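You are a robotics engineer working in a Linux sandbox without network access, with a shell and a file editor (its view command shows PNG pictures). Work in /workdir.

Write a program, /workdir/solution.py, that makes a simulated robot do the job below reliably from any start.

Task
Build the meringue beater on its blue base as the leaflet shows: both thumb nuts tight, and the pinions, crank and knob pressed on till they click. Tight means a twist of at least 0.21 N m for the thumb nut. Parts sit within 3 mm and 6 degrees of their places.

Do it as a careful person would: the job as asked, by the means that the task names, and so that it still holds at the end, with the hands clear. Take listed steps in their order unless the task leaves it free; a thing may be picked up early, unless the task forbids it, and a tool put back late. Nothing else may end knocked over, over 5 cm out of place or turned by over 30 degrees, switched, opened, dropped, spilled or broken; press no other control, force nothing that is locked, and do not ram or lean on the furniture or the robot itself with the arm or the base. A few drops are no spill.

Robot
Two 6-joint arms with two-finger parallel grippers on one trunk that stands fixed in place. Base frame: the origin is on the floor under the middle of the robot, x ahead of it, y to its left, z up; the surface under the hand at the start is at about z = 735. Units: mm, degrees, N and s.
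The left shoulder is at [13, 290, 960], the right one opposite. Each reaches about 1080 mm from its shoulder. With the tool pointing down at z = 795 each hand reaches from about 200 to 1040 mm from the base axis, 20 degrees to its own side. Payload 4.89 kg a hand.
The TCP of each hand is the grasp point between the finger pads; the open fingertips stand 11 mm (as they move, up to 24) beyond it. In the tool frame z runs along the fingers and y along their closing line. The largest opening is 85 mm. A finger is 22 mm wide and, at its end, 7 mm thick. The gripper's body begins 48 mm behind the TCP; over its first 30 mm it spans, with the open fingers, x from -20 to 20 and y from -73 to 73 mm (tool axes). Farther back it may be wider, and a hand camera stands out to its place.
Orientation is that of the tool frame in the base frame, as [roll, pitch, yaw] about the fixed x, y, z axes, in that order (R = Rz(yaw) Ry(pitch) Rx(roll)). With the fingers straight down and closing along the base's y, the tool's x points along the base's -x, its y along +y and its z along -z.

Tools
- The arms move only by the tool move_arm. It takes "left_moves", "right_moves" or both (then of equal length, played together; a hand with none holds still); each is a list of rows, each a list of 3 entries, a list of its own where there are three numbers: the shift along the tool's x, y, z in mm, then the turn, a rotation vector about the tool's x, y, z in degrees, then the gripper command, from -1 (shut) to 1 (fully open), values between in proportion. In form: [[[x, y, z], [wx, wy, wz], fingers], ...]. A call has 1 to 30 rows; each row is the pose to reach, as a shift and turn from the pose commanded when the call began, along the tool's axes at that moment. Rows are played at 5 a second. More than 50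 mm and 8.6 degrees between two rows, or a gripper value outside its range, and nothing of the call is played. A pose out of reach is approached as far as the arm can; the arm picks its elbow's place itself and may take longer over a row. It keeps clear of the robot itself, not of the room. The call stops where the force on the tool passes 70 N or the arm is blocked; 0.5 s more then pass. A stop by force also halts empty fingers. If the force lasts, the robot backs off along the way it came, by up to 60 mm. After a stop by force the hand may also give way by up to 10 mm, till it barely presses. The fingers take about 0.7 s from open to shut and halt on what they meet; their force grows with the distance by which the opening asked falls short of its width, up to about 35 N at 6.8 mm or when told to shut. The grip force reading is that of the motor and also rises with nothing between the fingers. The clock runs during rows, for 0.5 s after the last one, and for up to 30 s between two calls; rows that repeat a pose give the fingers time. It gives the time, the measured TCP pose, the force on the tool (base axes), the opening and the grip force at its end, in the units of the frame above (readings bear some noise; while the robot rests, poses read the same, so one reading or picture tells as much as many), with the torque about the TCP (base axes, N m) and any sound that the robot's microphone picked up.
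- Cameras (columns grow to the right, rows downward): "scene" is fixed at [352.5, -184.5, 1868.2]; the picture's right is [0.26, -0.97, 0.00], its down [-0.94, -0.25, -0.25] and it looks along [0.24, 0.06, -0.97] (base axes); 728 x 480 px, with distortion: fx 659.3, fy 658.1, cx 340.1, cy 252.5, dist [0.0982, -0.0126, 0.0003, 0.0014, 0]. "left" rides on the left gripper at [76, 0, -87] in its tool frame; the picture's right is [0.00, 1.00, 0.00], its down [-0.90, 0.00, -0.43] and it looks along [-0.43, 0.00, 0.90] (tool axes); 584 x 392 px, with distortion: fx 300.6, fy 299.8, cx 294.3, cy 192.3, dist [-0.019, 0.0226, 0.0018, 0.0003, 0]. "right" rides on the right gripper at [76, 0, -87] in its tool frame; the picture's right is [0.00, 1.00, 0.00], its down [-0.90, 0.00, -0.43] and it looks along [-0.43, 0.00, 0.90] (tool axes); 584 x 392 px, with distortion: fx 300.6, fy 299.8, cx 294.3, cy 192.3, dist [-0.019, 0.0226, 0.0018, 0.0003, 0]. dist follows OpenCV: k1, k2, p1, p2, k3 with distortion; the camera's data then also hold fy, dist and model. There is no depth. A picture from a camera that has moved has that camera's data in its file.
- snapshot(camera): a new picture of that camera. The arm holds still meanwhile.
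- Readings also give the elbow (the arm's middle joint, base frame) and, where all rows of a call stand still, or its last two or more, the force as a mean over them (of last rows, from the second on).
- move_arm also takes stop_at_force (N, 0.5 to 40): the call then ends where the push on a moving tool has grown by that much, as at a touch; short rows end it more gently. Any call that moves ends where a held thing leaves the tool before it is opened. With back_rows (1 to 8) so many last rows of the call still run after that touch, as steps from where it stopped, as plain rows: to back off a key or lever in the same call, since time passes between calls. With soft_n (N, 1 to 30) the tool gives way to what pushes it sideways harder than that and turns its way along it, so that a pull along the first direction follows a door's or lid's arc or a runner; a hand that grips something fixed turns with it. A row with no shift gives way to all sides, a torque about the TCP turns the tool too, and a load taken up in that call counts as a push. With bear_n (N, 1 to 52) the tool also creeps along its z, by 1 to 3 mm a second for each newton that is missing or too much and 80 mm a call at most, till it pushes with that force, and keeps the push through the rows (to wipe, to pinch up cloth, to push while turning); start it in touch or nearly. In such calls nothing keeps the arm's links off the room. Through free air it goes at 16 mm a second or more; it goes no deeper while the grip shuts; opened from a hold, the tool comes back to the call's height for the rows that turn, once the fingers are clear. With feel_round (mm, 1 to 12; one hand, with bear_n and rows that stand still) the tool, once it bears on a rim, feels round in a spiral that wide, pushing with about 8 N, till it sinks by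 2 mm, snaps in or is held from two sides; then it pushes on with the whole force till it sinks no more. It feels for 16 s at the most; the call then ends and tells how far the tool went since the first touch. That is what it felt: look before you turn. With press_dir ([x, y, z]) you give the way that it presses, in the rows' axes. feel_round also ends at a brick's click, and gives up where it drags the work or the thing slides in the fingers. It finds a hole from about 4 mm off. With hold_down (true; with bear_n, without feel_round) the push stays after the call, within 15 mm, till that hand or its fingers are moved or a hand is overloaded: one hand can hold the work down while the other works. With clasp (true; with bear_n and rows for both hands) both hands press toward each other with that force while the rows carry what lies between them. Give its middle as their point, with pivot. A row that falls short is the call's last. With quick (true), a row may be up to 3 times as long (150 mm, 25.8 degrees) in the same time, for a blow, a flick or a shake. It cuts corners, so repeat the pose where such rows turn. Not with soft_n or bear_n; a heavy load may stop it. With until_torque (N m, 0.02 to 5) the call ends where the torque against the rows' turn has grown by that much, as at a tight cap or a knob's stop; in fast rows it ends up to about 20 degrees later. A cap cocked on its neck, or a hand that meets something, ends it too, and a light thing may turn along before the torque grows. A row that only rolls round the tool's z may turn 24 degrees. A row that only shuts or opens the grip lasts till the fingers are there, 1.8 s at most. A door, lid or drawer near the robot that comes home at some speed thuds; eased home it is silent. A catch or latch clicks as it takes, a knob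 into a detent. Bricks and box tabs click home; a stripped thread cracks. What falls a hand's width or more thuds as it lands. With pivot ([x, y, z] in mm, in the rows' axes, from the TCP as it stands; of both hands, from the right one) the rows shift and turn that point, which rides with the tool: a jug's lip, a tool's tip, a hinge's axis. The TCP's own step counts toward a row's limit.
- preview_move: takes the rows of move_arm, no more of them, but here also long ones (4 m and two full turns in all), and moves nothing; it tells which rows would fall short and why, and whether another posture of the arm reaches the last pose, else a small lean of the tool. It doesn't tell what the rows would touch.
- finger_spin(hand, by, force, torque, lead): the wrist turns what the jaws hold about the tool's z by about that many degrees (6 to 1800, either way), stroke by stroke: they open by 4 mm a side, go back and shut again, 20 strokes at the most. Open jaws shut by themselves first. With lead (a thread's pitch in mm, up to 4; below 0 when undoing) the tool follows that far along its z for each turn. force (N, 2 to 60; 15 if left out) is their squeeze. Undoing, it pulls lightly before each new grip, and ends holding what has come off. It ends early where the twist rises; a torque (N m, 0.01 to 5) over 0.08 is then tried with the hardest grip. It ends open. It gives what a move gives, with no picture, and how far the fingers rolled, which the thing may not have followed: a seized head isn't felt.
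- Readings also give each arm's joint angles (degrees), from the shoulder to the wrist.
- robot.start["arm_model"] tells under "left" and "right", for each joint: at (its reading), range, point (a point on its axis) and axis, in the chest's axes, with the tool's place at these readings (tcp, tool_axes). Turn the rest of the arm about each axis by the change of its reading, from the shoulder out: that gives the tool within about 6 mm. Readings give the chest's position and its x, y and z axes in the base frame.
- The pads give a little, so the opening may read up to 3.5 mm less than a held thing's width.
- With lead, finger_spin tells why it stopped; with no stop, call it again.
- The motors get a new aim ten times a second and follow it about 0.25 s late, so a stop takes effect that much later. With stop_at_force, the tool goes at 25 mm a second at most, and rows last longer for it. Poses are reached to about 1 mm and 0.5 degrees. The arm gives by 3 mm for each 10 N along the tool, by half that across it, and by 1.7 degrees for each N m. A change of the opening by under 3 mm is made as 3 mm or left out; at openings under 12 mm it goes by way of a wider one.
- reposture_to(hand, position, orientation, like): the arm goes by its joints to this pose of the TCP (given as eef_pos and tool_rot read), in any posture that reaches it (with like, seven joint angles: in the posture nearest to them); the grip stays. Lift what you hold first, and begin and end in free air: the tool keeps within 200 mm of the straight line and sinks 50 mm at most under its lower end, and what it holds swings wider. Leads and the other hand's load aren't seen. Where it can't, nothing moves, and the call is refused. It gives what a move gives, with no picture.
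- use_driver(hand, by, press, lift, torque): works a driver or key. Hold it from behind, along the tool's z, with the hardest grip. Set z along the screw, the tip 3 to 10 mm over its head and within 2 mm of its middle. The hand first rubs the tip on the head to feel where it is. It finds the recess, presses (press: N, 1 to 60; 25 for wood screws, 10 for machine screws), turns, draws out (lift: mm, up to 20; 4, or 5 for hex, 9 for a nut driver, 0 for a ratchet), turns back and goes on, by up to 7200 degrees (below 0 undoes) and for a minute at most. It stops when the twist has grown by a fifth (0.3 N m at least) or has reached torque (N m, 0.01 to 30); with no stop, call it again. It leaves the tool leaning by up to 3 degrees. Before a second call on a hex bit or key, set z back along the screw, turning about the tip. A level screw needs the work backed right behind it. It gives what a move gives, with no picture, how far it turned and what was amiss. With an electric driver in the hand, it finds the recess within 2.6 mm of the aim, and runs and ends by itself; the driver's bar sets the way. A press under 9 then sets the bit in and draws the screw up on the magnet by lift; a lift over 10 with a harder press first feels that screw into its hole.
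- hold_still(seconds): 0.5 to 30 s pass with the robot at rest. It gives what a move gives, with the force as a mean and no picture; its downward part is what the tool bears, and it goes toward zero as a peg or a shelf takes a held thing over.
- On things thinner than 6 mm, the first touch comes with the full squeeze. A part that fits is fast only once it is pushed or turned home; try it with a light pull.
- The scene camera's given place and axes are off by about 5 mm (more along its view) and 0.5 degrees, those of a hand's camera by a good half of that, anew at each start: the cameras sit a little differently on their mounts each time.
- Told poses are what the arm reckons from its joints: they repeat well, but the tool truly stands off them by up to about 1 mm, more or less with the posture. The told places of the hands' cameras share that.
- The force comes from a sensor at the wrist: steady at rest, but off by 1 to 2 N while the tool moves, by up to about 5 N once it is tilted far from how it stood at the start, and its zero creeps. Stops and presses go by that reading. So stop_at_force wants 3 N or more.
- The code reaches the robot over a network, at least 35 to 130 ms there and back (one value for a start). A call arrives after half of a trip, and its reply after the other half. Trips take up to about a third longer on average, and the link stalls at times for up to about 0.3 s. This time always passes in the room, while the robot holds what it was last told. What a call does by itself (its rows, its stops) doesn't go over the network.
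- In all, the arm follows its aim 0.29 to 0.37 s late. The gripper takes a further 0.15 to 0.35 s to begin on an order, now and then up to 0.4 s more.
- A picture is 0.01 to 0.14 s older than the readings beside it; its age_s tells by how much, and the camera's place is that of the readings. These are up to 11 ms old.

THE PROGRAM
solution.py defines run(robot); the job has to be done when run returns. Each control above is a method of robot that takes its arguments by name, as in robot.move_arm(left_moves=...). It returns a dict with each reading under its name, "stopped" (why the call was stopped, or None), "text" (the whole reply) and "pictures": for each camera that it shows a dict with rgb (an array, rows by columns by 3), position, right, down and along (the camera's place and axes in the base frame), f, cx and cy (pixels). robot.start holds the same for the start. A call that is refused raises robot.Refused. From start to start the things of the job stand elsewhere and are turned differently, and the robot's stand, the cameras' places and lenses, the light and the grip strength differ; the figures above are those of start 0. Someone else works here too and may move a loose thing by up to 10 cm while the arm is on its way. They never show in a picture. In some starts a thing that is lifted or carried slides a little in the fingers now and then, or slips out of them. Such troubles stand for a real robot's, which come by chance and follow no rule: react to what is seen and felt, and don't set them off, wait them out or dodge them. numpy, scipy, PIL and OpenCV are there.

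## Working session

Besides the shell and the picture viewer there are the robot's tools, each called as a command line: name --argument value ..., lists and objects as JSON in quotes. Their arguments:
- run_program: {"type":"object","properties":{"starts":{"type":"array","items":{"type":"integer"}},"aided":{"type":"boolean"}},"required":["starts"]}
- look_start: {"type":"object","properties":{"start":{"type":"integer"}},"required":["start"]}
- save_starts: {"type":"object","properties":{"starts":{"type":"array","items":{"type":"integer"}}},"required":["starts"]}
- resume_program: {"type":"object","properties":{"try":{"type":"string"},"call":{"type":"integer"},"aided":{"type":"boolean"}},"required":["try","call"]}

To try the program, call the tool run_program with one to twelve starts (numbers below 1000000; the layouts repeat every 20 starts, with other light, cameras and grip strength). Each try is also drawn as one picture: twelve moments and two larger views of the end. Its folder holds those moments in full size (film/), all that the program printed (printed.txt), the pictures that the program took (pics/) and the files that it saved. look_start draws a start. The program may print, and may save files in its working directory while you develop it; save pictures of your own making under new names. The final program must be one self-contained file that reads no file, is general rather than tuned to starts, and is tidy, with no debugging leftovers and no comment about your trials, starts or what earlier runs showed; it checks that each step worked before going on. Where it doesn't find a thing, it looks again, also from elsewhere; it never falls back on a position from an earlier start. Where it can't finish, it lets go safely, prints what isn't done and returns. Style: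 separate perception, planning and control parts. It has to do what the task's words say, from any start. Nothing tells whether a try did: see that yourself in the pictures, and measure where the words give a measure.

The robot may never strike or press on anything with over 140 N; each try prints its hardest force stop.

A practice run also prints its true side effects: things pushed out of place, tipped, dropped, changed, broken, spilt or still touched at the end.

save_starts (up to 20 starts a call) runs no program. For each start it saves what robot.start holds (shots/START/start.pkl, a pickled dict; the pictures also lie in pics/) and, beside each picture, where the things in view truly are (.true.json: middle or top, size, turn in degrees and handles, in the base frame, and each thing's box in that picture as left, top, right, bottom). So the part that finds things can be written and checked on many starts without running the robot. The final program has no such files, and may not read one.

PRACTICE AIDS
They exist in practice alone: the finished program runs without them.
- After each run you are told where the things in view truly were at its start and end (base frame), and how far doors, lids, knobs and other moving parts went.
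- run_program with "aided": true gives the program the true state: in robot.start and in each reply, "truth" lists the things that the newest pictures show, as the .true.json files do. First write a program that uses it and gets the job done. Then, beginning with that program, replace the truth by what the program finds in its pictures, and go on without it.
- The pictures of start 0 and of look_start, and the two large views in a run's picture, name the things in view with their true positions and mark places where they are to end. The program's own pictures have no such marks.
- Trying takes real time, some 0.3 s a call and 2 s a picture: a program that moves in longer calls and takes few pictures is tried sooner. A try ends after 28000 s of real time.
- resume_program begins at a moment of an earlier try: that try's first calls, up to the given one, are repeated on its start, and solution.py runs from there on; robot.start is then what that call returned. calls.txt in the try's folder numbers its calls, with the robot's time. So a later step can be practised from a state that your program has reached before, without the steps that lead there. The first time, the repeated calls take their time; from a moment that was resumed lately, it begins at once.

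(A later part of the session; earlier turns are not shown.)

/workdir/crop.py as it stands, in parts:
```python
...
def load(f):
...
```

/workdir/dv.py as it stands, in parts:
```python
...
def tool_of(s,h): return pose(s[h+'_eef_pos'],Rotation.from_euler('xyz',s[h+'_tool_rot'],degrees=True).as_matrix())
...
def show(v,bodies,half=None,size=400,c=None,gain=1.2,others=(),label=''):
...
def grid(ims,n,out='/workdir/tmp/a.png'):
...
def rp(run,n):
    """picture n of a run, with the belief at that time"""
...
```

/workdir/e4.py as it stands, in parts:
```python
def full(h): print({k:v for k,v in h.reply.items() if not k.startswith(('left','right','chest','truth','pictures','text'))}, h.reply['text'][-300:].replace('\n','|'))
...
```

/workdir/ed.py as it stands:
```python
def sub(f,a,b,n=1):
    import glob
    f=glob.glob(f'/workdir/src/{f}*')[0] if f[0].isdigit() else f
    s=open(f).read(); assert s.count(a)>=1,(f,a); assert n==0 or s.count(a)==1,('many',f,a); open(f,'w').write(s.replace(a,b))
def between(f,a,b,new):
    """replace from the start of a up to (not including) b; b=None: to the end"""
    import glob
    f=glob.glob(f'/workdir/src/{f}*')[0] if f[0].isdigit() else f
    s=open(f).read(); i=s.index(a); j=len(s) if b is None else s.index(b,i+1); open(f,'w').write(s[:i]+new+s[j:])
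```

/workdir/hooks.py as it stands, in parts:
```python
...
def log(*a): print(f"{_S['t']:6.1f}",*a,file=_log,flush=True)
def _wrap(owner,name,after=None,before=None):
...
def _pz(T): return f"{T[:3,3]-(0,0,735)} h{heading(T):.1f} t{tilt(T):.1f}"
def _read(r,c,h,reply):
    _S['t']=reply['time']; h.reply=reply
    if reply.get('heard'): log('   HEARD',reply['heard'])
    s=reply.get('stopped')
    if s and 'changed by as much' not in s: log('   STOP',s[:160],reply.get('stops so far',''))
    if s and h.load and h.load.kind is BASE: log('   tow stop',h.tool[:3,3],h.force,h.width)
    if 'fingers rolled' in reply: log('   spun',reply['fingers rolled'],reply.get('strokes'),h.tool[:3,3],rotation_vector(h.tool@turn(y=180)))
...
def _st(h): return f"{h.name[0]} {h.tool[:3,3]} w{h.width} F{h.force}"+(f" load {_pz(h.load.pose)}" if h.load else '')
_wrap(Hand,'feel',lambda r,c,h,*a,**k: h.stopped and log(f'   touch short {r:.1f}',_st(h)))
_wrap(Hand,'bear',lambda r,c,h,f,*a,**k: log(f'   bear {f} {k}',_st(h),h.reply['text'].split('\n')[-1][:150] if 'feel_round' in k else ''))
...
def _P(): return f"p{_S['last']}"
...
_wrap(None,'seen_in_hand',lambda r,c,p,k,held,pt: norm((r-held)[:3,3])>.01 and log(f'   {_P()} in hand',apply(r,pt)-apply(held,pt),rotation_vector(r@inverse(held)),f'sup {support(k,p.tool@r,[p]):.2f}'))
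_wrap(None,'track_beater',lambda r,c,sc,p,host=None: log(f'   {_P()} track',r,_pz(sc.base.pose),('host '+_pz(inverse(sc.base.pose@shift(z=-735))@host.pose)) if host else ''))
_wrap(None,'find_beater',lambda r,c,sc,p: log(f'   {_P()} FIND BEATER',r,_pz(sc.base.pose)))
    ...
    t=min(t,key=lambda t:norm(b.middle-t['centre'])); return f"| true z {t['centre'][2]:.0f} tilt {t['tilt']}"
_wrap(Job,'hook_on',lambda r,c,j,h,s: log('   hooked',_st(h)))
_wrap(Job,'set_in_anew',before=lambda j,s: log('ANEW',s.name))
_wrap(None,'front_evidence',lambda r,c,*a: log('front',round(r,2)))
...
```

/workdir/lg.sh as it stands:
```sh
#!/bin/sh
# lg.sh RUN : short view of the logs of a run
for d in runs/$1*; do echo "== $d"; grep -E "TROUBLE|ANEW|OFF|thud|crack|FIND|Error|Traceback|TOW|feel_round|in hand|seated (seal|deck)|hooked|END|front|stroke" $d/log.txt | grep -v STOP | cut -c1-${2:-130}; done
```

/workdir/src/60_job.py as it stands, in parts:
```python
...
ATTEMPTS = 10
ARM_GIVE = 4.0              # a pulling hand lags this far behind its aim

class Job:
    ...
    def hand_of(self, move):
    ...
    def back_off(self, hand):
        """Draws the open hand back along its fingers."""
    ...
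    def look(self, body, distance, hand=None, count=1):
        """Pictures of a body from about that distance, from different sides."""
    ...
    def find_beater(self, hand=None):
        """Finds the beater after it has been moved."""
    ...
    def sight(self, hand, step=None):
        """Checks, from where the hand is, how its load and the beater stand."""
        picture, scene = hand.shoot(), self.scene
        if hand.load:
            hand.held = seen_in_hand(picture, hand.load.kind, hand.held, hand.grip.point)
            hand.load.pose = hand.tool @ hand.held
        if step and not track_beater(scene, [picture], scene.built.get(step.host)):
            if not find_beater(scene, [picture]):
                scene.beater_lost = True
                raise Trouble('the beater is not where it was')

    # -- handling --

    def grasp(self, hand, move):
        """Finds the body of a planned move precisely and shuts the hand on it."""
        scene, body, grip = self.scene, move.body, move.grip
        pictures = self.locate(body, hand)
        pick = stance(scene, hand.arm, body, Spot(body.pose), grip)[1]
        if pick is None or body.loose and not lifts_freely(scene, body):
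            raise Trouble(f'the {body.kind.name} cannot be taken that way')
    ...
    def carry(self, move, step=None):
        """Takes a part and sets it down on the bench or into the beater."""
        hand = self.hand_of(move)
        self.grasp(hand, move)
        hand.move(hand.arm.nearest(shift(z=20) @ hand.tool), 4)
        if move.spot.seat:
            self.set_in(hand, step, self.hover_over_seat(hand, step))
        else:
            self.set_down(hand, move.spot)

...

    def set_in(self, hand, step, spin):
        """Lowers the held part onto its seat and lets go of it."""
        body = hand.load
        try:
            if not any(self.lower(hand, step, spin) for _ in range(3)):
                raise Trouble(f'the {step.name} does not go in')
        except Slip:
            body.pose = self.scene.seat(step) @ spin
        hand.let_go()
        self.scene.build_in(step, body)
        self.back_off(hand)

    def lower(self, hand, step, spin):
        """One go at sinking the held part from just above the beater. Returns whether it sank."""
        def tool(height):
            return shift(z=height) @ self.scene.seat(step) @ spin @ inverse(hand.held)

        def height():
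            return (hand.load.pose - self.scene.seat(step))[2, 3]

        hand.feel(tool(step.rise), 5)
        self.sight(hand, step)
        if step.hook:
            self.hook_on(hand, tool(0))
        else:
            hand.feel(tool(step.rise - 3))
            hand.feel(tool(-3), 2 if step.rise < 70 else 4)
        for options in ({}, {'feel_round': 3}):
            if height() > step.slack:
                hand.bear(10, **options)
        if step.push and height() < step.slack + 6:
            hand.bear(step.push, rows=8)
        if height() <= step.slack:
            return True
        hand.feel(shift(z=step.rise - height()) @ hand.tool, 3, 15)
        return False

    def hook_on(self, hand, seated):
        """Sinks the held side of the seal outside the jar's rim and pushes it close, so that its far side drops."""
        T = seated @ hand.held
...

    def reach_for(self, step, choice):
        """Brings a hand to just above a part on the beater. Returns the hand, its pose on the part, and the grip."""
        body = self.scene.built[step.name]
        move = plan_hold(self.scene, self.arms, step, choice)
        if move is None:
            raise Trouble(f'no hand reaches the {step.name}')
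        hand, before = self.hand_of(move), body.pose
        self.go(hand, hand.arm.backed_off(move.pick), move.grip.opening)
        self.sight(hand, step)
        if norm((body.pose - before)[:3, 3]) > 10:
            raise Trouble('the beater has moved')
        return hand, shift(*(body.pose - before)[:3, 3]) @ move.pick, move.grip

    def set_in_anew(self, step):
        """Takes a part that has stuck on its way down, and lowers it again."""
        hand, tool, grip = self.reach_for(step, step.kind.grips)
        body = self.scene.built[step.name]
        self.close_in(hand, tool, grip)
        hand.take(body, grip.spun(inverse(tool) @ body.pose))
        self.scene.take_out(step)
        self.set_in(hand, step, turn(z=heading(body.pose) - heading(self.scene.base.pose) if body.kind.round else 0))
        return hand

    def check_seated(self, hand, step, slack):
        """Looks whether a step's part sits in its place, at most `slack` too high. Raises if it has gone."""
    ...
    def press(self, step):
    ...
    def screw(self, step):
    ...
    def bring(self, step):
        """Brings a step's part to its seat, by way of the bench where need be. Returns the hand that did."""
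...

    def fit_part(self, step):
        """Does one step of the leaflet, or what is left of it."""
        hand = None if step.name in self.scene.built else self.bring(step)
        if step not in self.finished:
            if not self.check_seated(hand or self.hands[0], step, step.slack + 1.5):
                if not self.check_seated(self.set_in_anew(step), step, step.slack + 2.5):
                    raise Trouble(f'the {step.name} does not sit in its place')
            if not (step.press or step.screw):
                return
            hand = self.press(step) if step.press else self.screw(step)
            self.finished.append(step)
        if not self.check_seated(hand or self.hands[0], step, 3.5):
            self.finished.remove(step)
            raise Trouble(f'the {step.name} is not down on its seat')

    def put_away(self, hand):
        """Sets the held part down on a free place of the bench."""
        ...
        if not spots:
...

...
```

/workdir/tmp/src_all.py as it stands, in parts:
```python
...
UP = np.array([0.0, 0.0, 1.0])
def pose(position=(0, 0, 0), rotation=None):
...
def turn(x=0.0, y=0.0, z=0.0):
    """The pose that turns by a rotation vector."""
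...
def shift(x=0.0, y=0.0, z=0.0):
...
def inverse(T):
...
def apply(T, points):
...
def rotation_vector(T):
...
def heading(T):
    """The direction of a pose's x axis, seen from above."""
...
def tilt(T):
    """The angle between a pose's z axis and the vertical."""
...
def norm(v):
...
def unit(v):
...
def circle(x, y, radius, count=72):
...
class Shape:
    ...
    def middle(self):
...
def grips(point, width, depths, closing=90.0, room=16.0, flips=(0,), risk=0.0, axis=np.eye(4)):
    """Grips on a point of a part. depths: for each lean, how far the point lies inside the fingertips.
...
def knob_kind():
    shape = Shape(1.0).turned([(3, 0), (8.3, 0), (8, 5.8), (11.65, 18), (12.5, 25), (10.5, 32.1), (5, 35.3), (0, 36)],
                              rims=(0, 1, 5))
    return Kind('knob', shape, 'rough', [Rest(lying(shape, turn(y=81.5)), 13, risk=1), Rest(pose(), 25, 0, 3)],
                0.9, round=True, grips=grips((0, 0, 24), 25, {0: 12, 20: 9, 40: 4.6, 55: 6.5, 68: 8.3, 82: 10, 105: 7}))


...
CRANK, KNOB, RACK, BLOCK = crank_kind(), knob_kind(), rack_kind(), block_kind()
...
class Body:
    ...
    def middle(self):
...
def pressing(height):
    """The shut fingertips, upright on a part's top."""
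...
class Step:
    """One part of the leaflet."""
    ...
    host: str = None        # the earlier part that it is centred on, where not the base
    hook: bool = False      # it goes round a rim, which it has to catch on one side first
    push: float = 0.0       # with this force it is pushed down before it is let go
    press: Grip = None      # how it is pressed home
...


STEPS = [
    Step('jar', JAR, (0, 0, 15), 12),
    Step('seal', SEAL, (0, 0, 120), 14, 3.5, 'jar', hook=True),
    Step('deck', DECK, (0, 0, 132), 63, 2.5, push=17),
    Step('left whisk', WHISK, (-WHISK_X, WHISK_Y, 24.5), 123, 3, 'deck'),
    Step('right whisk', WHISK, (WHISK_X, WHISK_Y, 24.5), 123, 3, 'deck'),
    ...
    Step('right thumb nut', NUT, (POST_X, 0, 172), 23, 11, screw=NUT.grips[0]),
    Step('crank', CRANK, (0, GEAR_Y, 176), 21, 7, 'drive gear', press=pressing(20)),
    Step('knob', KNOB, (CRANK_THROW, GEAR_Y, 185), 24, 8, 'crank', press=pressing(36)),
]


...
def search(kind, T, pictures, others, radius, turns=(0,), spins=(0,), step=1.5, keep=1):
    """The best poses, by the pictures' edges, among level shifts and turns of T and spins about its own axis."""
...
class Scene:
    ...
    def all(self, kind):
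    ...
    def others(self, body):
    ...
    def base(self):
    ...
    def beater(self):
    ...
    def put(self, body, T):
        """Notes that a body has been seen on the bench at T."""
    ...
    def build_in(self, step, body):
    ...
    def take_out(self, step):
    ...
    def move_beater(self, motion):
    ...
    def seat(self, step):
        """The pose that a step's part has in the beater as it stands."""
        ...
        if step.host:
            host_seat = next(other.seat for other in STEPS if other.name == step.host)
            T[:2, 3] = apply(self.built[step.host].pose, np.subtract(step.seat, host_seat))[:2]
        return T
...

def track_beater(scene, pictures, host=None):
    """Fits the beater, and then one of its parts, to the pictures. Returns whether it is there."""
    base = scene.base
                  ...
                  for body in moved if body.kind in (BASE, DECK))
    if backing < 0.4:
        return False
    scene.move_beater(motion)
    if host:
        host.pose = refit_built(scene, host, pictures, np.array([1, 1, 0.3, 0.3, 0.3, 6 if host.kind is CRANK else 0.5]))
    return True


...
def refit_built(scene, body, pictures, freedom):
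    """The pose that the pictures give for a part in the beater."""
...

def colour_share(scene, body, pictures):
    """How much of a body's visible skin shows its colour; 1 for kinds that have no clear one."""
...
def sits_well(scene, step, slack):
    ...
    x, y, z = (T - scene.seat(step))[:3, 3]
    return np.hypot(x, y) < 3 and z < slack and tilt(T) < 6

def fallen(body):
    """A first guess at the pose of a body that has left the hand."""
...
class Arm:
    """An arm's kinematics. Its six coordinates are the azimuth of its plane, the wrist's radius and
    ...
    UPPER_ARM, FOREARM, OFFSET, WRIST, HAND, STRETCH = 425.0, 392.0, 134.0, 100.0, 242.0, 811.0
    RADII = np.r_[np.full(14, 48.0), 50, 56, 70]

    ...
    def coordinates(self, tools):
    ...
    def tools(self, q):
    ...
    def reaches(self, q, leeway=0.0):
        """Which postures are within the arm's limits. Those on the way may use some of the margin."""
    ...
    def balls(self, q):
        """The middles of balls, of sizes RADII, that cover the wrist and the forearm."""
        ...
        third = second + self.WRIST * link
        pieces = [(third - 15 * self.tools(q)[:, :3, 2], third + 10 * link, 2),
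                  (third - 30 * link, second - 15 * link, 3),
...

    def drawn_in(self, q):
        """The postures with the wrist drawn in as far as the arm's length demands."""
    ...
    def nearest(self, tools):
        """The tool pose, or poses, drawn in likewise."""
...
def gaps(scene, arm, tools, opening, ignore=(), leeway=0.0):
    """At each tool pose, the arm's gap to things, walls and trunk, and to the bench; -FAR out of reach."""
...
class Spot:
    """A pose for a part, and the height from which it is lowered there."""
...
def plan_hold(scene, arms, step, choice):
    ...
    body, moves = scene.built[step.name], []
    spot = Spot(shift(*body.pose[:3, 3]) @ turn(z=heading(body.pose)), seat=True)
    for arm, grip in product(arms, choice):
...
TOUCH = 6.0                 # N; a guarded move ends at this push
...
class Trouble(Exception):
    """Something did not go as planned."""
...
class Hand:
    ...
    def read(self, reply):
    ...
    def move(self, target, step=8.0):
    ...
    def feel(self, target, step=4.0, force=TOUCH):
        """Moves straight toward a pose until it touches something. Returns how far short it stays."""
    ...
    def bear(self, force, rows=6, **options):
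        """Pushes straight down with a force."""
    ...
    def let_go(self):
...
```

```bash
cd /workdir && cat > k4.py <<'E'
from dv import *
ims=[]
for run,ns in (('017_start1',(124,125,126)),('017_start11',None)):
    if ns is None:
        import re
        L=open(glob.glob('runs/'+run)[0]+'/log.txt').read().split('CARRY knob')[-1]; print(L[:1500]); ns=[int(x) for x in re.findall(r'p(\d+) track',L)][:3]
    for n in ns:
        v=rp(run,n); sc=v.scene; k=sc.all(KNOB)[0]; c=sc.built['crank']
        ims.append(show(v,[k,c],38,size=400,c=apply(k.pose,(0,0,2)),others=sc.bodies,label=str([(t['centre'],t['tilt']) for t in v.truth if 'knob' in t['name']])+str(k.middle.round(1))))
grid(ims,3)
E
python3 k4.py
```

```text
 L lean 40 cost 12 from [842.8  60.9] to seat
1341.2    p111 detect knob 0.87/0.40@840,61 0.86/0.40@840,61 0.55/0.19@841,70
1350.1    p112 refit [ 0.1  0.1 -0.2] [-0.   0.  -0.2] [840.4  43.3   8.8] h90.5 t81.5
1356.8   took knob lean 40 l [840.4  80.1 761.6] w24.3 F[ 0.9 -1.4  0.6] load [840.5  43.4   8.6] h90.3 t81.5
1364.4    p113 track True [ 850.2 -112.2   -0.4] h-87.6 t0.0 host [  0.4  21.5 175. ] h-0.5 t2.0
1366.5    p114 track True [ 850.5 -112.5   -0.4] h-87.6 t0.0 host [  0.2  21.7 175.4] h-0.7 t2.0
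1371.2   let go l [ 862.7 -154.   958.9] w24.3 F[ 0.6 -0.3  3. ] load [ 873.6 -159.8  184.9] h-27.6 t0.3
1376.8   p115 seated knob True [-0.4  0.9  0.3] tilt 1.9 yaw -159.0 sup 0.52 col 1.00 | true z 938 tilt 2
1376.8 PRESS knob
1393.2    p116 track True [ 849.9 -111.6   -0.2] h-87.9 t0.0 host [  0.9  20.4 175.3] h2.3 t2.0
1399.7    touch short 5.2 r [ 871.9 -158.   979.4] w0.0 F[-0.3 -0.6  1.5]
1402.0    HEARD snap
1402.0    bear 20 {'rows': 8} r [ 872.3 -158.9  977.2] w0.0 F[-1.7 -3.3 20.6] 
1405.7   p117 seated knob True [-0.2  0.3  0.6] tilt 1.4 yaw 137.9 sup 0.34 col 1.00 | true z 937 tilt 2
1405.7 recover
1412.9 END
```

View /workdir/tmp/a.png

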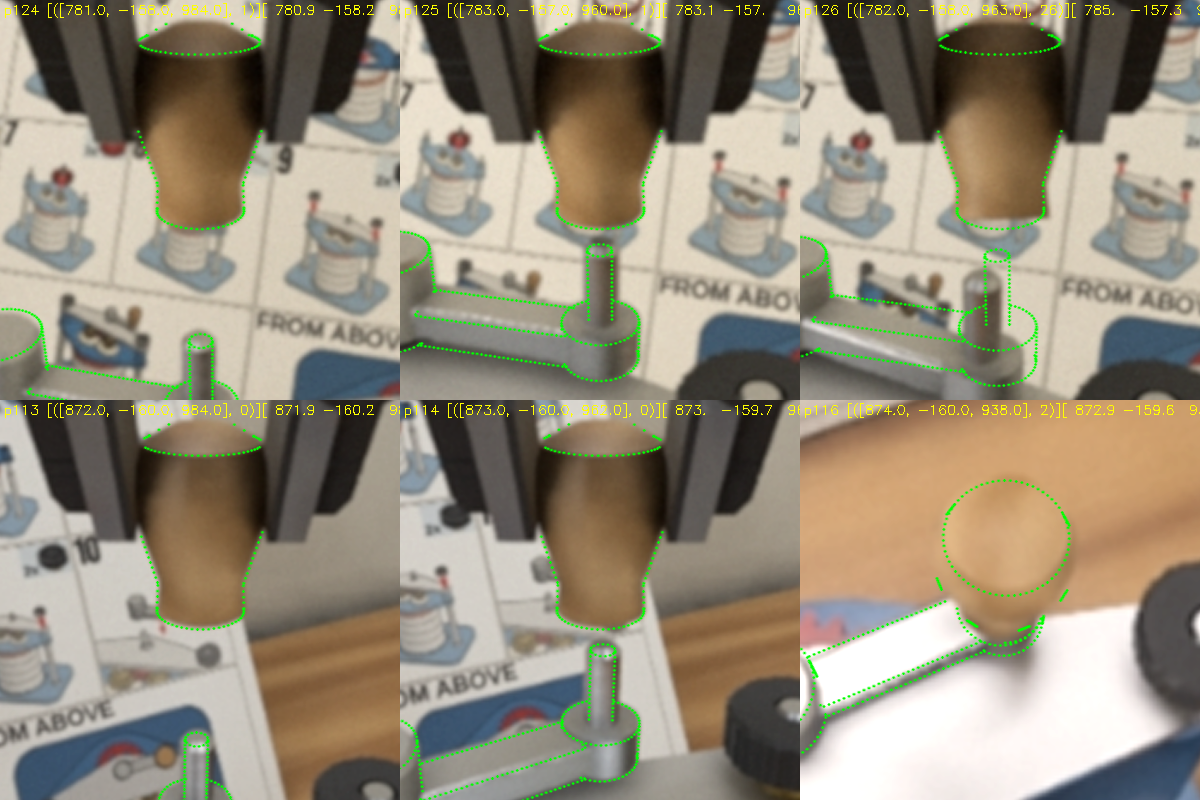

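```bash
cd /workdir && grep -h "hardest press" runs/01*/log.txt | cut -c140-400 | sort | uniq -c; ls runs/017_start8 | grep -v pkl; tail -5 runs/017_start8/printed.txt; grep -rh "hardest press" runs/*/printed.txt | sort | uniq -c | head; python3 - <<'E'
from dv import *
for n in (116,124,125):
    v=rp('017_start1',n); print([(t['centre'],t['yaw'],t['tilt']) for t in v.truth if 'beater crank' in t['name'] or 'base' in t['name']], apply(v.scene.built['crank'].pose,(48,0,26)))
E
```

```text
      1 , trunk or arm so far: 32 N
calls.txt
film
film.png
log.txt
pics
printed.txt
solution.py
Trouble: the knob cannot be found or taken.
Trouble: the knob cannot be found or taken.
Gave up: the knob cannot be found or taken.
Not done: knob.
sim 2657s cpu 403s pics 275
[([760.0, -109.0, 829.0], -90.0, 0), ([780.0, -133.0, 924.0], -89.0, 1)] [ 781.33 -158.52  934.04]
[([760.0, -109.0, 829.0], -90.0, 0), ([780.0, -133.0, 924.0], -89.0, 1)] [ 780.18 -158.35  936.29]
[([760.0, -109.0, 829.0], -90.0, 0), ([780.0, -133.0, 924.0], -89.0, 1)] [ 782.6  -156.91  934.5 ]
```

```bash
cd /workdir && cat > k5.py <<'E'
from dv import *
d=json.load(open('start0/pics/000_scene.json')); im=cv2.imread('start0/pics/000_scene.png'); print(d.keys())
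import pickle
fs=sorted(glob.glob('shots/*/start.pkl')); st=pickle.load(open(fs[0],'rb')); p=st['pictures']['scene']; im=p['rgb'][:,:,::-1].copy()
R=np.array([p['right'],p['down'],p['along']]); K=np.array([[p['f'],0,p['cx']],[0,p['fy'],p['cy']],[0,0,1]])
im=cv2.resize(im,None,fx=2,fy=2,interpolation=cv2.INTER_CUBIC)
for h,s in (('left',1),('right',-1)):
    a=Arm(s); q=a.coordinates(tool_of(st,h)[None]); B=a.balls(q)[0]; print(B[-1],st[h+'_elbow'])
    for b,r in zip(B,a.RADII):
        c=R@(b-p['position']); u=cv2.projectPoints(c[None],np.zeros(3),np.zeros(3),K,np.array(p['dist'],float))[0][0,0]
        cv2.circle(im,tuple((u*2).astype(int)),int(2*r*p['f']/c[2]),(0,255,0),1,cv2.LINE_AA)
cv2.imwrite('tmp/a.png',im[200:960,100:1300])
E
python3 k5.py
```

```text
dict_keys(['position', 'right', 'down', 'along', 'f', 'cx', 'cy', 'fy', 'dist', 'model', 'age_s'])
[ 236.86  356.07 1341.13] [235.1, 349.0, 1341.0]
[ -80.34 -389.18 1359.97] [-78.9, -382.2, 1360.1]
```

View /workdir/tmp/a.png

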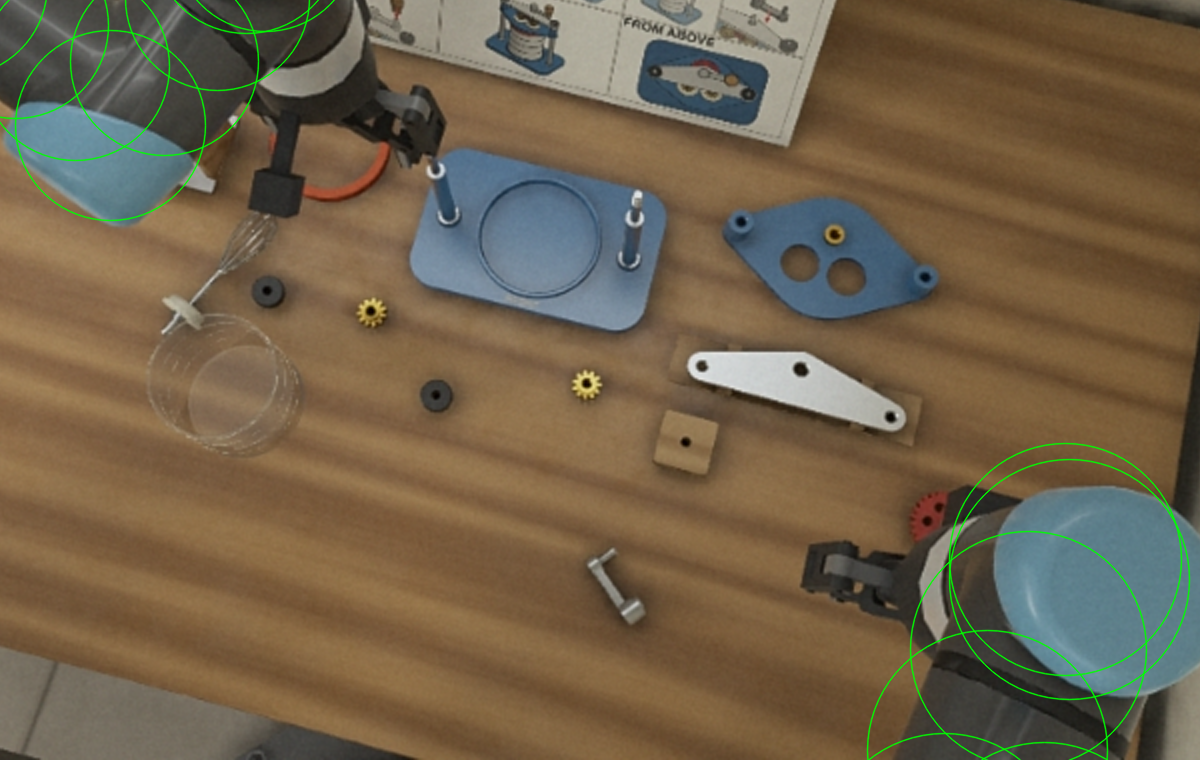

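```bash
cd /workdir && cat > /tmp/e.py <<'E'
import sys; sys.path.insert(0,'/workdir')
from ed import *
sub('40','''    RADII = np.r_[np.full(14, 48.0), 50, 56, 70]''','''    RADII = np.r_[np.full(7, 62.0), 52, 52, 52, 54, 56, 60, 70]''')
between('40','''        pieces = [(third - 15''','''    def drawn_in''','''        links = [(third, second, 2), (second, first, 4), (first, elbow, 7)]
        return np.concatenate([np.linspace(*ends, axis=1, endpoint=False) for ends in links] + [elbow[:, None]], 1)

''')
E
python3 /tmp/e.py; cat > k1.py <<'E'
from dv import *
arms=[Arm(1),Arm(-1)]
v=rp('017_start8',10); sc=v.scene
k=sc.all(KNOB)[0]
for arm in arms:
  for lean,depth in product((40,48,55,61,68,75,82),(3.5,6,8.3)):
   for g in grips((0,0,24),25,{lean:depth}):
    spins=np.arange(0,360,7.5); tools=np.array([k.pose@turn(z=s) for s in spins])@inverse(g.held)
    ok=arm.reaches(arm.coordinates(tools))&arm.reaches(arm.coordinates(shift(z=20)@tools))&(tools[:,2,2]<-.4)
    for s,T in zip(spins[ok],tools[ok]):
        th,be=gaps(sc,arm,np.array([T,T@shift(z=-20),arm.nearest(T@shift(z=-60)),shift(z=20)@T]),g.opening,[k])
        if be[0]>0.7 and th.min()>-1: print(arm.side,g.lean,depth,s,T[:3,2],th.round(1),be[0].round(1),arm.coordinates(T[None]).round())
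E
python3 k1.py
```

```text
1 61 3.5 0.0 [ 0.35  0.05 -0.94] [0.2 4.8 0.7 8.7] 7.0 [[ -23.  805.    3.   18.   11. -150.]]
1 61 3.5 180.0 [ 0.35  0.05 -0.94] [0.2 4.8 0.7 8.7] 7.0 [[-23. 805.   3.  18.  11.  30.]]
1 61 6 0.0 [ 0.35  0.05 -0.94] [-0.7  4.7  1.6  8.7] 4.7 [[ -23.  806.    1.   18.   11. -150.]]
1 61 6 180.0 [ 0.35  0.05 -0.94] [-0.7  4.7  1.6  8.7] 4.7 [[-23. 806.   1.  18.  11.  30.]]
1 68 3.5 187.5 [ 0.25 -0.08 -0.96] [ 0.3 -0.5  1.6  4.7] 4.7 [[-21. 807.  14.  15.   1.  31.]]
1 68 6 187.5 [ 0.25 -0.08 -0.96] [-0.7  0.   1.8  4.7] 2.3 [[-21. 808.  12.  15.   1.  31.]]
-1 68 3.5 187.5 [ 0.25 -0.08 -0.96] [ 0.1 -0.5  1.6  4.7] 4.7 [[ 18. 782.  19.  12.  -9.  -6.]]
-1 75 3.5 165.0 [ 0.08  0.26 -0.96] [ 4.6 23.9 41.  24.4] 2.5 [[ 11. 786.  27.   8.  14.  -7.]]
-1 75 3.5 172.5 [ 0.09  0.14 -0.99] [ 8.9 25.3 35.9 26.8] 6.0 [[ 13. 794.  34.   7.   7.  -7.]]
-1 75 3.5 180.0 [ 0.11  0.02 -0.99] [12.5 15.6 16.2 15.4] 9.5 [[ 15. 802.  37.   6.  -1.  -7.]]
-1 75 6 172.5 [ 0.09  0.14 -0.99] [ 6.4 23.8 35.6 25.3] 3.5 [[ 13. 794.  31.   7.   7.  -7.]]
-1 75 6 180.0 [ 0.11  0.02 -0.99] [10.3 15.5 16.1 15.4] 7.1 [[ 15. 802.  35.   6.  -1.  -7.]]
-1 75 8.3 172.5 [ 0.09  0.14 -0.99] [ 4.2 22.5 35.3 24.1] 1.2 [[ 13. 794.  29.   7.   7.  -7.]]
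-1 75 8.3 180.0 [ 0.11  0.02 -0.99] [ 8.2 14.5 16.1 14.5] 4.8 [[ 15. 802.  32.   6.  -1.  -7.]]
```

```bash
cd /workdir && cat > /tmp/e.py <<'E'
import sys; sys.path.insert(0,'/workdir')
from ed import *
sub('20','''                0.9, round=True, grips=grips((0, 0, 24), 25, {0: 12, 20: 9, 40: 4.6, 55: 6.5, 68: 8.3, 82: 10, 105: 7}))''',
'''                0.9, round=True, grips=grips((0, 0, 24), 25, depths))''')
sub('20','''                              rims=(0, 1, 5))
''','''                              rims=(0, 1, 5))
    depths = {0: 12, 20: 9, 40: 4.6, 55: 6.5, 62: 6.5, 68: 8.3, 75: 8, 82: 10, 93: 9, 105: 7}
''')
sub('20','''    hook: bool = False      # it goes round a rim, which it has to catch on one side first
''','''    probe: bool = False     # it would swing in the fingers if dragged, so it is tried at several spots instead
''')
sub('20',"14, 3.5, 'jar', hook=True)","14, 8, 'jar')")
sub('20',"21, 7, 'drive gear', press","21, 7, 'bridge', press")
sub('20',"24, 8, 'crank', press=pressing(36)),\n]\n","24, 8, 'crank', probe=True, press=pressing(36)),\n]\nSTEP_NAMED = {step.name: step for step in STEPS}\n")
sub('37','''            host_seat = next(other.seat for other in STEPS if other.name == step.host)
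            T[:2, 3] = apply(self.built[step.host].pose, np.subtract(step.seat, host_seat))[:2]''',
'''            T[:2, 3] = apply(self.built[step.host].pose, np.subtract(step.seat, STEP_NAMED[step.host].seat))[:2]''')
sub('37','''def track_beater(scene, pictures, host=None):
    """Fits the beater, and then one of its parts, to the pictures. Returns whether it is there."""''','''def track_beater(scene, pictures):
    """Fits the beater to the pictures. Returns whether it is there."""''')
sub('37','''    if backing < 0.4:
        return False
    scene.move_beater(motion)
    if host:
        host.pose = refit_built(scene, host, pictures, np.array([1, 1, 0.3, 0.3, 0.3, 6 if host.kind is CRANK else 0.5]))
    return True
''','''    if backing >= 0.4:
        scene.move_beater(motion)
    return backing >= 0.4
''')
sub('37','''def colour_share(''','''def refit_host(scene, step, pictures):
    """Fits the part on which a step's part is centred, taking it to stand level on its own seat."""
    body = scene.built[step.host]
    body.pose = shift(*body.pose[:2, 3], scene.seat(STEP_NAMED[step.host])[2, 3]) @ turn(z=heading(body.pose))
    if body.kind is CRANK and len(pictures) > 1:
        body.pose = search(CRANK, body.pose, pictures, scene.others(body), 1.5, spins=np.arange(0, 360, 3))[0]
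    body.pose = refit_built(scene, body, pictures, np.array([1, 1, 0.3, 0.3, 0.3, 6 if body.kind is CRANK else 0.5]))


def find_seat(scene, step, pictures):
    """Brings the beater, and in it the place for a step's part, up to date. Returns whether it is there."""
    before = scene.seat(step)
    if not (track_beater(scene, pictures) or find_beater(scene, pictures)):
        return False
    if step.host and step.name not in scene.built:
        refit_host(scene, step, pictures)
    change, sight = (scene.seat(step) - before)[:3, 3], unit(before[:3, 3] - pictures[0].eye)
    if len(pictures) == 1 and sight[2] > -0.7 and norm(change) < 4:     # one flat view tells little about distance
        scene.move_beater(shift(*(-(change @ sight) * sight)))
    return True


def colour_share(''')
sub('37','''    return np.hypot(x, y) < 3 and z < slack and tilt(T) < 6''','''    return np.hypot(x, y) < 4 and -4.5 < z < slack and tilt(T) < 6''')
sub('45','''    spot = Spot(shift(*body.pose[:3, 3]) @ turn(z=heading(body.pose)), seat=True)''','''    spot = Spot(shift(*body.pose[:3, 3]) @ turn(z=heading(body.pose)), rise=5, seat=True)''')
between('60','''        if step and not track_beater(scene, [picture]''','''    # -- handling --''','''        if step and not find_seat(scene, step, [picture]):
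            scene.beater_lost = True
            raise Trouble('the beater is not where it was')

    def inspect_seat(self, hand, step):
        """Looks at the place for a step's part from above."""
        body = self.scene.built.get(step.host, self.scene.base)
        if not find_seat(self.scene, step, self.look(body, 150 + 0.55 * body.kind.shape.size, hand, count=2)):
            self.find_beater(hand)

''')
sub('60','''        hand = self.hand_of(move)
        self.grasp(hand, move)
        hand.move(''','''        hand = self.hand_of(move)
        if move.spot.seat and move.grip.lean > 20:
            self.inspect_seat(hand, step)
        self.grasp(hand, move)
        hand.move(''')
between('60','''    def set_in(self''','''    def reach_for''','''    def set_in(self, hand, step, spin):
        """Lowers the held part onto its seat and lets go of it."""
        body = hand.load
        try:
            if not any(self.lower(hand, step, spin, probe) for probe in (PROBES if step.probe else [(0, 0)] * 3)):
                raise Trouble(f'the {step.name} does not go in')
        except Slip:
            body.pose = self.scene.seat(step) @ spin
        hand.let_go()
        self.scene.build_in(step, body)
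        self.back_off(hand)

    def lower(self, hand, step, spin, probe):
        """One go at sinking the held part from just above the beater. Returns whether it sank."""
        ahead = unit((hand.tool @ hand.mount)[:3, 2] * (1, 1, 0))
        offset = probe[0] * ahead + probe[1] * np.cross(UP, ahead)

        def tool(height):
            return shift(*(offset + height * UP)) @ self.scene.seat(step) @ spin @ inverse(hand.held)

        def height():
            return (hand.load.pose - self.scene.seat(step))[2, 3]

        hand.feel(tool(step.rise), 5)
        self.sight(hand, step)
        hand.feel(tool(step.rise - 3))
        hand.feel(tool(-4), 2 if step.rise < 70 else 4, 4 if step.probe else TOUCH)
        if height() > step.slack:
            hand.bear(6 if step.probe else 10)
        if height() > step.slack and not step.probe:
            hand.bear(10, feel_round=3)
        if step.push and height() < step.slack + 6:
            hand.bear(step.push, rows=8)
        if height() <= step.slack and not (step.probe and height() < -3):
            return True
        hand.feel(shift(z=step.rise - height()) @ hand.tool, 3, 15)
        return False

''')
sub('60','''            hand.load.pose = hand.tool @ hand.held
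''','''            hand.load.pose = hand.tool @ hand.held
            if norm(rotation_vector(inverse(hand.grip.held) @ hand.held)) > 12:
                hand.grip = replace(hand.grip, held=hand.held)
                raise Trouble(f'the {hand.load.kind.name} has swung in the fingers')
''')
sub('60','''ARM_GIVE = 4.0 ''','''PROBES = [(0, 0), (1.6, 0), (-1.6, 0), (0, 1.4), (0, -1.4), (3.2, 0), (-3.2, 0)]    # along the view, and across it
ARM_GIVE = 4.0 ''')
between('60','''    def fit_part(''','''    def put_away''','''    def fit_part(self, step):
        """Does one step of the leaflet, or what is left of it."""
        hand = self.hands[0] if step.name in self.scene.built else self.bring(step)
        if not self.check_seated(hand, step, step.slack + 1.5):
            if step in self.finished or not self.check_seated(self.set_in_anew(step), step, step.slack + 2.5):
                raise Trouble(f'the {step.name} does not sit in its place')
        if step.press or step.screw:
            hand = self.press(step) if step.press else self.screw(step)
            self.finished.append(step)
            if not self.check_seated(hand, step, 3.5):
                raise Trouble(f'the {step.name} is not down on its seat')

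''')
sub('60','''            scene.take_out(step)
            scene.put(body, fallen(body))
''','''            scene.take_out(step)
            scene.put(body, fallen(body))
            self.finished = [other for other in self.finished if other is not step]
''')
sub('hooks.py','''_wrap(None,'track_beater',lambda r,c,sc,p,host=None: log(f'   {_P()} track',r,_pz(sc.base.pose),('host '+_pz(inverse(sc.base.pose@shift(z=-735))@host.pose)) if host else ''))''',
'''_wrap(None,'track_beater',lambda r,c,sc,p: r or log(f'   {_P()} TRACK FAILED',_pz(sc.base.pose)))
_wrap(None,'find_seat',lambda r,c,sc,st,p: log(f'   {_P()} seat',r,(sc.seat(st)-c)[:3,3],'base',_pz(sc.base.pose),('host '+_pz(inverse(sc.base.pose@shift(z=-735))@sc.built[st.host].pose)) if st.host else ''),before=lambda sc,st,p: sc.seat(st))''')
sub('hooks.py','''_wrap(Job,'hook_on',lambda r,c,j,h,s: log('   hooked',_st(h)))
''','')
sub('hooks.py','''    if reply.get('heard'): log''','''    hp=[l for l in reply.get('text','').split('\\n') if 'hardest press' in l]
    if hp and hp!=_S.get('hp'): _S['hp']=hp; log('   ARMPRESS',hp[0],h.name,h.tool[:3,3]); print('ARMPRESS',hp[0])
    if reply.get('heard'): log''')
sub('hooks.py','''h.stopped and log(f'   touch short {r:.1f}',_st(h)))''','''(h.stopped or r>2) and log(f'   touch short {r:.1f}' if h.stopped else f'   FELL SHORT {r:.1f}',_st(h)))''')
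E
python3 /tmp/e.py && grep -n "_st(h)" hooks.py | head -3 && sed -i 's/"TROUBLE|ANEW|OFF|thud|crack|FIND|Error|Traceback|TOW|feel_round|in hand|seated (seal|deck)|hooked|END|front|stroke"/"TROUBLE|ANEW|ARMPRESS|FELL|FAILED|thud|crack|FIND|Error|Traceback|TOW|feel_round|in hand|END|bear 6"/' lg.sh && grep -n "self.finished" src/60_job.py && grep -h "OFF" runs/017*/log.txt | cut -c1-75 | head -30
```

```text
25:def _st(h): return f"{h.name[0]} {h.tool[:3,3]} w{h.width} F{h.force}"+(f" load {_pz(h.load.pose)}" if h.load else '')
26:_wrap(Hand,'feel',lambda r,c,h,*a,**k: (h.stopped or r>2) and log(f'   touch short {r:.1f}' if h.stopped else f'   FELL SHORT {r:.1f}',_st(h)))
27:_wrap(Hand,'bear',lambda r,c,h,f,*a,**k: log(f'   bear {f} {k}',_st(h),h.reply['text'].split('\n')[-1][:150] if 'feel_round' in k else ''))
18:        self.finished = []      # the steps whose part has clicked or come tight
297:            self.finished = [other for other in self.finished if other is not step]
383:            if step in self.finished or not self.check_seated(self.set_in_anew(step), step, step.slack + 2.5):
387:            self.finished.append(step)
1289.4    OFF [ 0.   0.4 -5. ] [ 775.4  -97.7 1020.4] 20 time: 1289.4|left_
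1366.2    OFF [-2.6 -4.5  0.6] [839.9  96.3 810.8] 21 time: 1366.2|left_eef
1671.7    OFF [-1.   2.4  1.6] [ 311.  -452.4 1078.4] 15 time: 1671.7|left_
1752.2    OFF [-1.3  2.7  1.9] [ 311.3 -452.7 1078.1] 15 time: 1752.2|left_
  13.4    OFF [-1.5 -2.5  2. ] [ 311.5  452.5 1078. ] 15 time: 13.4|left_ee
 424.8    OFF [-2.6  2.4  0.4] [770.3 174.7 861.9] 24 time: 424.8|left_eef_
 660.5    OFF [ 0.8 -0.8  2.8] [ 309.2 -449.2 1077.2] 18 time: 660.5|left_e
 413.7    OFF [-0.3 -1.2  5.1] [561.1 112.6 919.9] 21 time: 413.7|left_eef_
 469.4    OFF [ 1.  -2.4 -2.1] [ 309.  -447.6 1082.1] 18 time: 469.4|left_e
```

```bash
cd /workdir
python3 build.py hooks.py && python3 -m pyflakes solution.py 2>/dev/null | head; python3 p1.py 8 13
```

```text
2303 lines
8 41s  EARLY knob 75c23 whisk>bench:L42c23 whisk:L30c11 crank>bench:R70c19 knob:R40c10
13 27s  tow[-44.43 -11.91] (82.0, 0, 42) whisk>bench:L87c26 whisk:L30c11 pinion:L15c8 gear:R15c6 knob:L40c11
```

run_program --starts '[8,13,1,2]' --aided true

```text
start 8: the program ran to its end; ended at 1506 s after 514 calls; force stops 0; side effects: none; picture: runs/018_start8/film.png
truly, at the start (base frame, mm): beater base middle [820.0, -95.0, 829.0], turned -92.0 degrees; beater jar middle [546.0, 107.0, 791.0], turned 22.0 degrees; jar seal middle [873.0, 111.0, 741.0], turned -91.0 degrees; gear deck middle [890.0, -335.0, 752.0], turned -90.0 degrees; beater whisk middle [877.0, 112.0, 805.0], turned 58.0 degrees; beater whisk middle [769.0, 57.0, 805.0], turned 30.0 degrees; red drive gear middle [613.0, -120.0, 763.0], turned -94.0 degrees; gear bridge middle [778.0, -359.0, 754.0], turned -87.0 degrees; brass pinion middle [741.0, 127.0, 743.0], turned -106.0 degrees; brass pinion middle [928.0, -198.0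, 743.0], turned -66.0 degrees; thumb nut middle [622.0, 8.0, 743.0], turned -78.0 degrees; thumb nut middle [695.0, -353.0, 743.0], turned -87.0 degrees; beater crank middle [550.0, -404.0, 744.0], turned 9.0 degrees; wooden crank knob middle [928.0, -47.0, 746.0], turned 8.0 degrees; bridge rest middle [773.0, -359.0, 743.0], turned -87.0 degrees; gear block middle [687.0, -275.0, 744.0], turned -90.0 degrees
truly, at the end (base frame, mm): beater base middle [817.0, -96.0, 829.0], turned -90.0 degrees; beater jar middle [817.0, -96.0, 806.0], turned 10.0 degrees; jar seal middle [817.0, -96.0, 861.0], turned 62.0 degrees; gear deck middle [817.0, -96.0, 884.0], turned -90.0 degrees; beater whisk middle [806.0, -116.0, 829.0], turned 69.0 degrees; beater whisk middle [806.0, -75.0, 829.0], turned 29.0 degrees; red drive gear middle [838.0, -96.0, 897.0], turned -105.0 degrees; gear bridge middle [829.0, -96.0, 904.0], turned -90.0 degrees; brass pinion middle [806.0, -75.0, 891.0], turned -91.0 degrees; brass pinion middle [806.0, -116.0, 891.0], turned -73.0 degrees; thumb nut middle [817.0, -14.0, 915.0], turned -137.0 degrees; thumb nut middle [817.0, -178.0, 915.0], turned 35.0 degrees; beater crank middle [838.0, -120.0, 924.0], turned -89.0 degrees; wooden crank knob middle [839.0, -146.0, 937.0], turned -178.0 degrees
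Trouble: the pinion slipped out of the fingers.
Trouble: the fingertips missed the knob.
The beater is built.
sim 1506s cpu 127s pics 124

start 13: the program ran to its end; ended at 1353 s after 495 calls; force stops 0; side effects: none; picture: runs/018_start13/film.png
truly, at the start (base frame, mm): beater base middle [844.0, -87.0, 829.0], turned 174.0 degrees; beater jar middle [716.0, 113.0, 791.0], turned 116.0 degrees; jar seal middle [895.0, 135.0, 741.0], turned -87.0 degrees; gear deck middle [890.0, -285.0, 752.0], turned -90.0 degrees; beater whisk middle [612.0, 213.0, 805.0], turned 105.0 degrees; beater whisk middle [881.0, 88.0, 752.0], turned -24.0 degrees; red drive gear middle [746.0, -486.0, 763.0], turned 152.0 degrees; gear bridge middle [770.0, -297.0, 754.0], turned -82.0 degrees; brass pinion middle [909.0, 44.0, 743.0], turned 84.0 degrees; brass pinion middle [639.0, -89.0, 743.0], turned -144.0 degrees; thumb nut middle [663.0, -28.0, 743.0], turned -23.0 degrees; thumb nut middle [652.0, -301.0, 743.0], turned 151.0 degrees; beater crank middle [533.0, -125.0, 744.0], turned -104.0 degrees; wooden crank knob middle [714.0, 340.0, 746.0], turned -16.0 degrees; bridge rest middle [765.0, -297.0, 743.0], turned -82.0 degrees; gear block middle [687.0, -225.0, 744.0], turned -90.0 degrees
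truly, at the end (base frame, mm): beater base middle [800.0, -92.0, 829.0], turned 180.0 degrees; beater jar middle [801.0, -92.0, 806.0], turned 132.0 degrees; gear deck middle [800.0, -92.0, 884.0], turned 180.0 degrees; beater whisk middle [822.0, -80.0, 829.0], turned 98.0 degrees; beater whisk middle [780.0, -80.0, 829.0], turned 63.0 degrees; red drive gear middle [800.0, -112.0, 897.0], turned 162.0 degrees; gear bridge middle [800.0, -103.0, 904.0], turned 180.0 degrees; brass pinion middle [780.0, -80.0, 891.0], turned 87.0 degrees; brass pinion middle [822.0, -80.0, 891.0], turned -171.0 degrees; thumb nut middle [718.0, -92.0, 915.0], turned -56.0 degrees; thumb nut middle [882.0, -93.0, 915.0], turned 79.0 degrees; beater crank middle [776.0, -111.0, 924.0], turned 178.0 degrees; wooden crank knob middle [751.0, -110.0, 937.0], turned 89.0 degrees
The beater is built.
sim 1353s cpu 117s pics 117

start 1: the program ran to its end; ended at 1366 s after 484 calls; force stops 0; side effects: none; picture: runs/018_start1/film.png
truly, at the start (base frame, mm): beater base middle [760.0, -109.0, 829.0], turned -90.0 degrees; beater jar middle [588.0, 114.0, 791.0], turned 51.0 degrees; jar seal middle [673.0, 345.0, 741.0], turned 0.0 degrees; gear deck middle [845.0, -336.0, 752.0], turned -87.0 degrees; beater whisk middle [901.0, 261.0, 805.0], turned 164.0 degrees; beater whisk middle [721.0, 367.0, 753.0], turned -66.0 degrees; red drive gear middle [556.0, -163.0, 763.0], turned -175.0 degrees; gear bridge middle [731.0, -340.0, 754.0], turned -90.0 degrees; brass pinion middle [655.0, -335.0, 743.0], turned 164.0 degrees; brass pinion middle [548.0, -66.0, 743.0], turned -99.0 degrees; thumb nut middle [872.0, -55.0, 743.0], turned 76.0 degrees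; thumb nut middle [561.0, -284.0, 743.0], turned 29.0 degrees; beater crank middle [487.0, -275.0, 744.0], turned -76.0 degrees; wooden crank knob middle [840.0, 58.0, 746.0], turned 135.0 degrees; gear block middle [637.0, -275.0, 744.0], turned -90.0 degrees; bridge rest middle [725.0, -340.0, 743.0], turned -90.0 degrees
truly, at the end (base frame, mm): beater base middle [760.0, -109.0, 829.0], turned -90.0 degrees; beater jar middle [761.0, -109.0, 806.0], turned 24.0 degrees; jar seal middle [761.0, -109.0, 861.0], turned -14.0 degrees; gear deck middle [761.0, -109.0, 884.0], turned -90.0 degrees; beater whisk middle [749.0, -88.0, 829.0], turned 162.0 degrees; beater whisk middle [750.0, -130.0, 829.0], turned -14.0 degrees; red drive gear middle [781.0, -109.0, 897.0], turned 165.0 degrees; gear bridge middle [773.0, -109.0, 904.0], turned -90.0 degrees; brass pinion middle [750.0, -130.0, 891.0], turned -85.0 degrees; brass pinion middle [749.0, -88.0, 891.0], turned -16.0 degrees; thumb nut middle [761.0, -191.0, 915.0], turned -150.0 degrees; thumb nut middle [760.0, -27.0, 915.0], turned 56.0 degrees; beater crank middle [781.0, -133.0, 924.0], turned -89.0 degrees; wooden crank knob middle [782.0, -159.0, 937.0], turned 180.0 degrees
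The beater is built.
sim 1366s cpu 126s pics 118

start 2: the program ran to its end; ended at 1334 s after 455 calls; force stops 0; side effects: none; picture: runs/018_start2/film.png
truly, at the start (base frame, mm): beater base middle [823.0, -26.0, 829.0], turned -89.0 degrees; beater jar middle [716.0, 166.0, 791.0], turned -84.0 degrees; jar seal middle [887.0, 164.0, 741.0], turned -93.0 degrees; gear deck middle [890.0, -285.0, 752.0], turned -90.0 degrees; beater whisk middle [923.0, 236.0, 805.0], turned -117.0 degrees; beater whisk middle [733.0, 262.0, 805.0], turned -87.0 degrees; red drive gear middle [607.0, -424.0, 763.0], turned 162.0 degrees; gear bridge middle [774.0, -271.0, 754.0], turned -78.0 degrees; brass pinion middle [555.0, 74.0, 743.0], turned -98.0 degrees; brass pinion middle [710.0, 67.0, 743.0], turned 72.0 degrees; thumb nut middle [616.0, 8.0, 743.0], turned 83.0 degrees; thumb nut middle [694.0, -82.0, 743.0], turned 106.0 degrees; beater crank middle [594.0, -49.0, 744.0], turned -158.0 degrees; wooden crank knob middle [497.0, 185.0, 746.0], turned -154.0 degrees; whisk rack middle [835.0, 305.0, 800.0], turned -90.0 degrees; gear block middle [687.0, -225.0, 744.0], turned -90.0 degrees
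truly, at the end (base frame, mm): beater base middle [822.0, -26.0, 829.0], turned -89.0 degrees; beater jar middle [821.0, -26.0, 806.0], turned -111.0 degrees; jar seal middle [822.0, -26.0, 861.0], turned 178.0 degrees; gear deck middle [822.0, -26.0, 884.0], turned -89.0 degrees; beater whisk middle [811.0, -48.0, 829.0], turned -93.0 degrees; beater whisk middle [810.0, -6.0, 829.0], turned -96.0 degrees; red drive gear middle [842.0, -26.0, 897.0], turned -176.0 degrees; gear bridge middle [833.0, -25.0, 904.0], turned -89.0 degrees; brass pinion middle [810.0, -6.0, 891.0], turned -45.0 degrees; brass pinion middle [811.0, -48.0, 891.0], turned 119.0 degrees; thumb nut middle [820.0, 56.0, 915.0], turned 60.0 degrees; thumb nut middle [824.0, -108.0, 915.0], turned 96.0 degrees; beater crank middle [843.0, -49.0, 924.0], turned -85.0 degrees; wooden crank knob middle [845.0, -75.0, 937.0], turned 160.0 degrees
Trouble: the crank slipped out of the fingers.
Trouble: the crank slipped out of the fingers.
The beater is built.
sim 1334s cpu 111s pics 114
```

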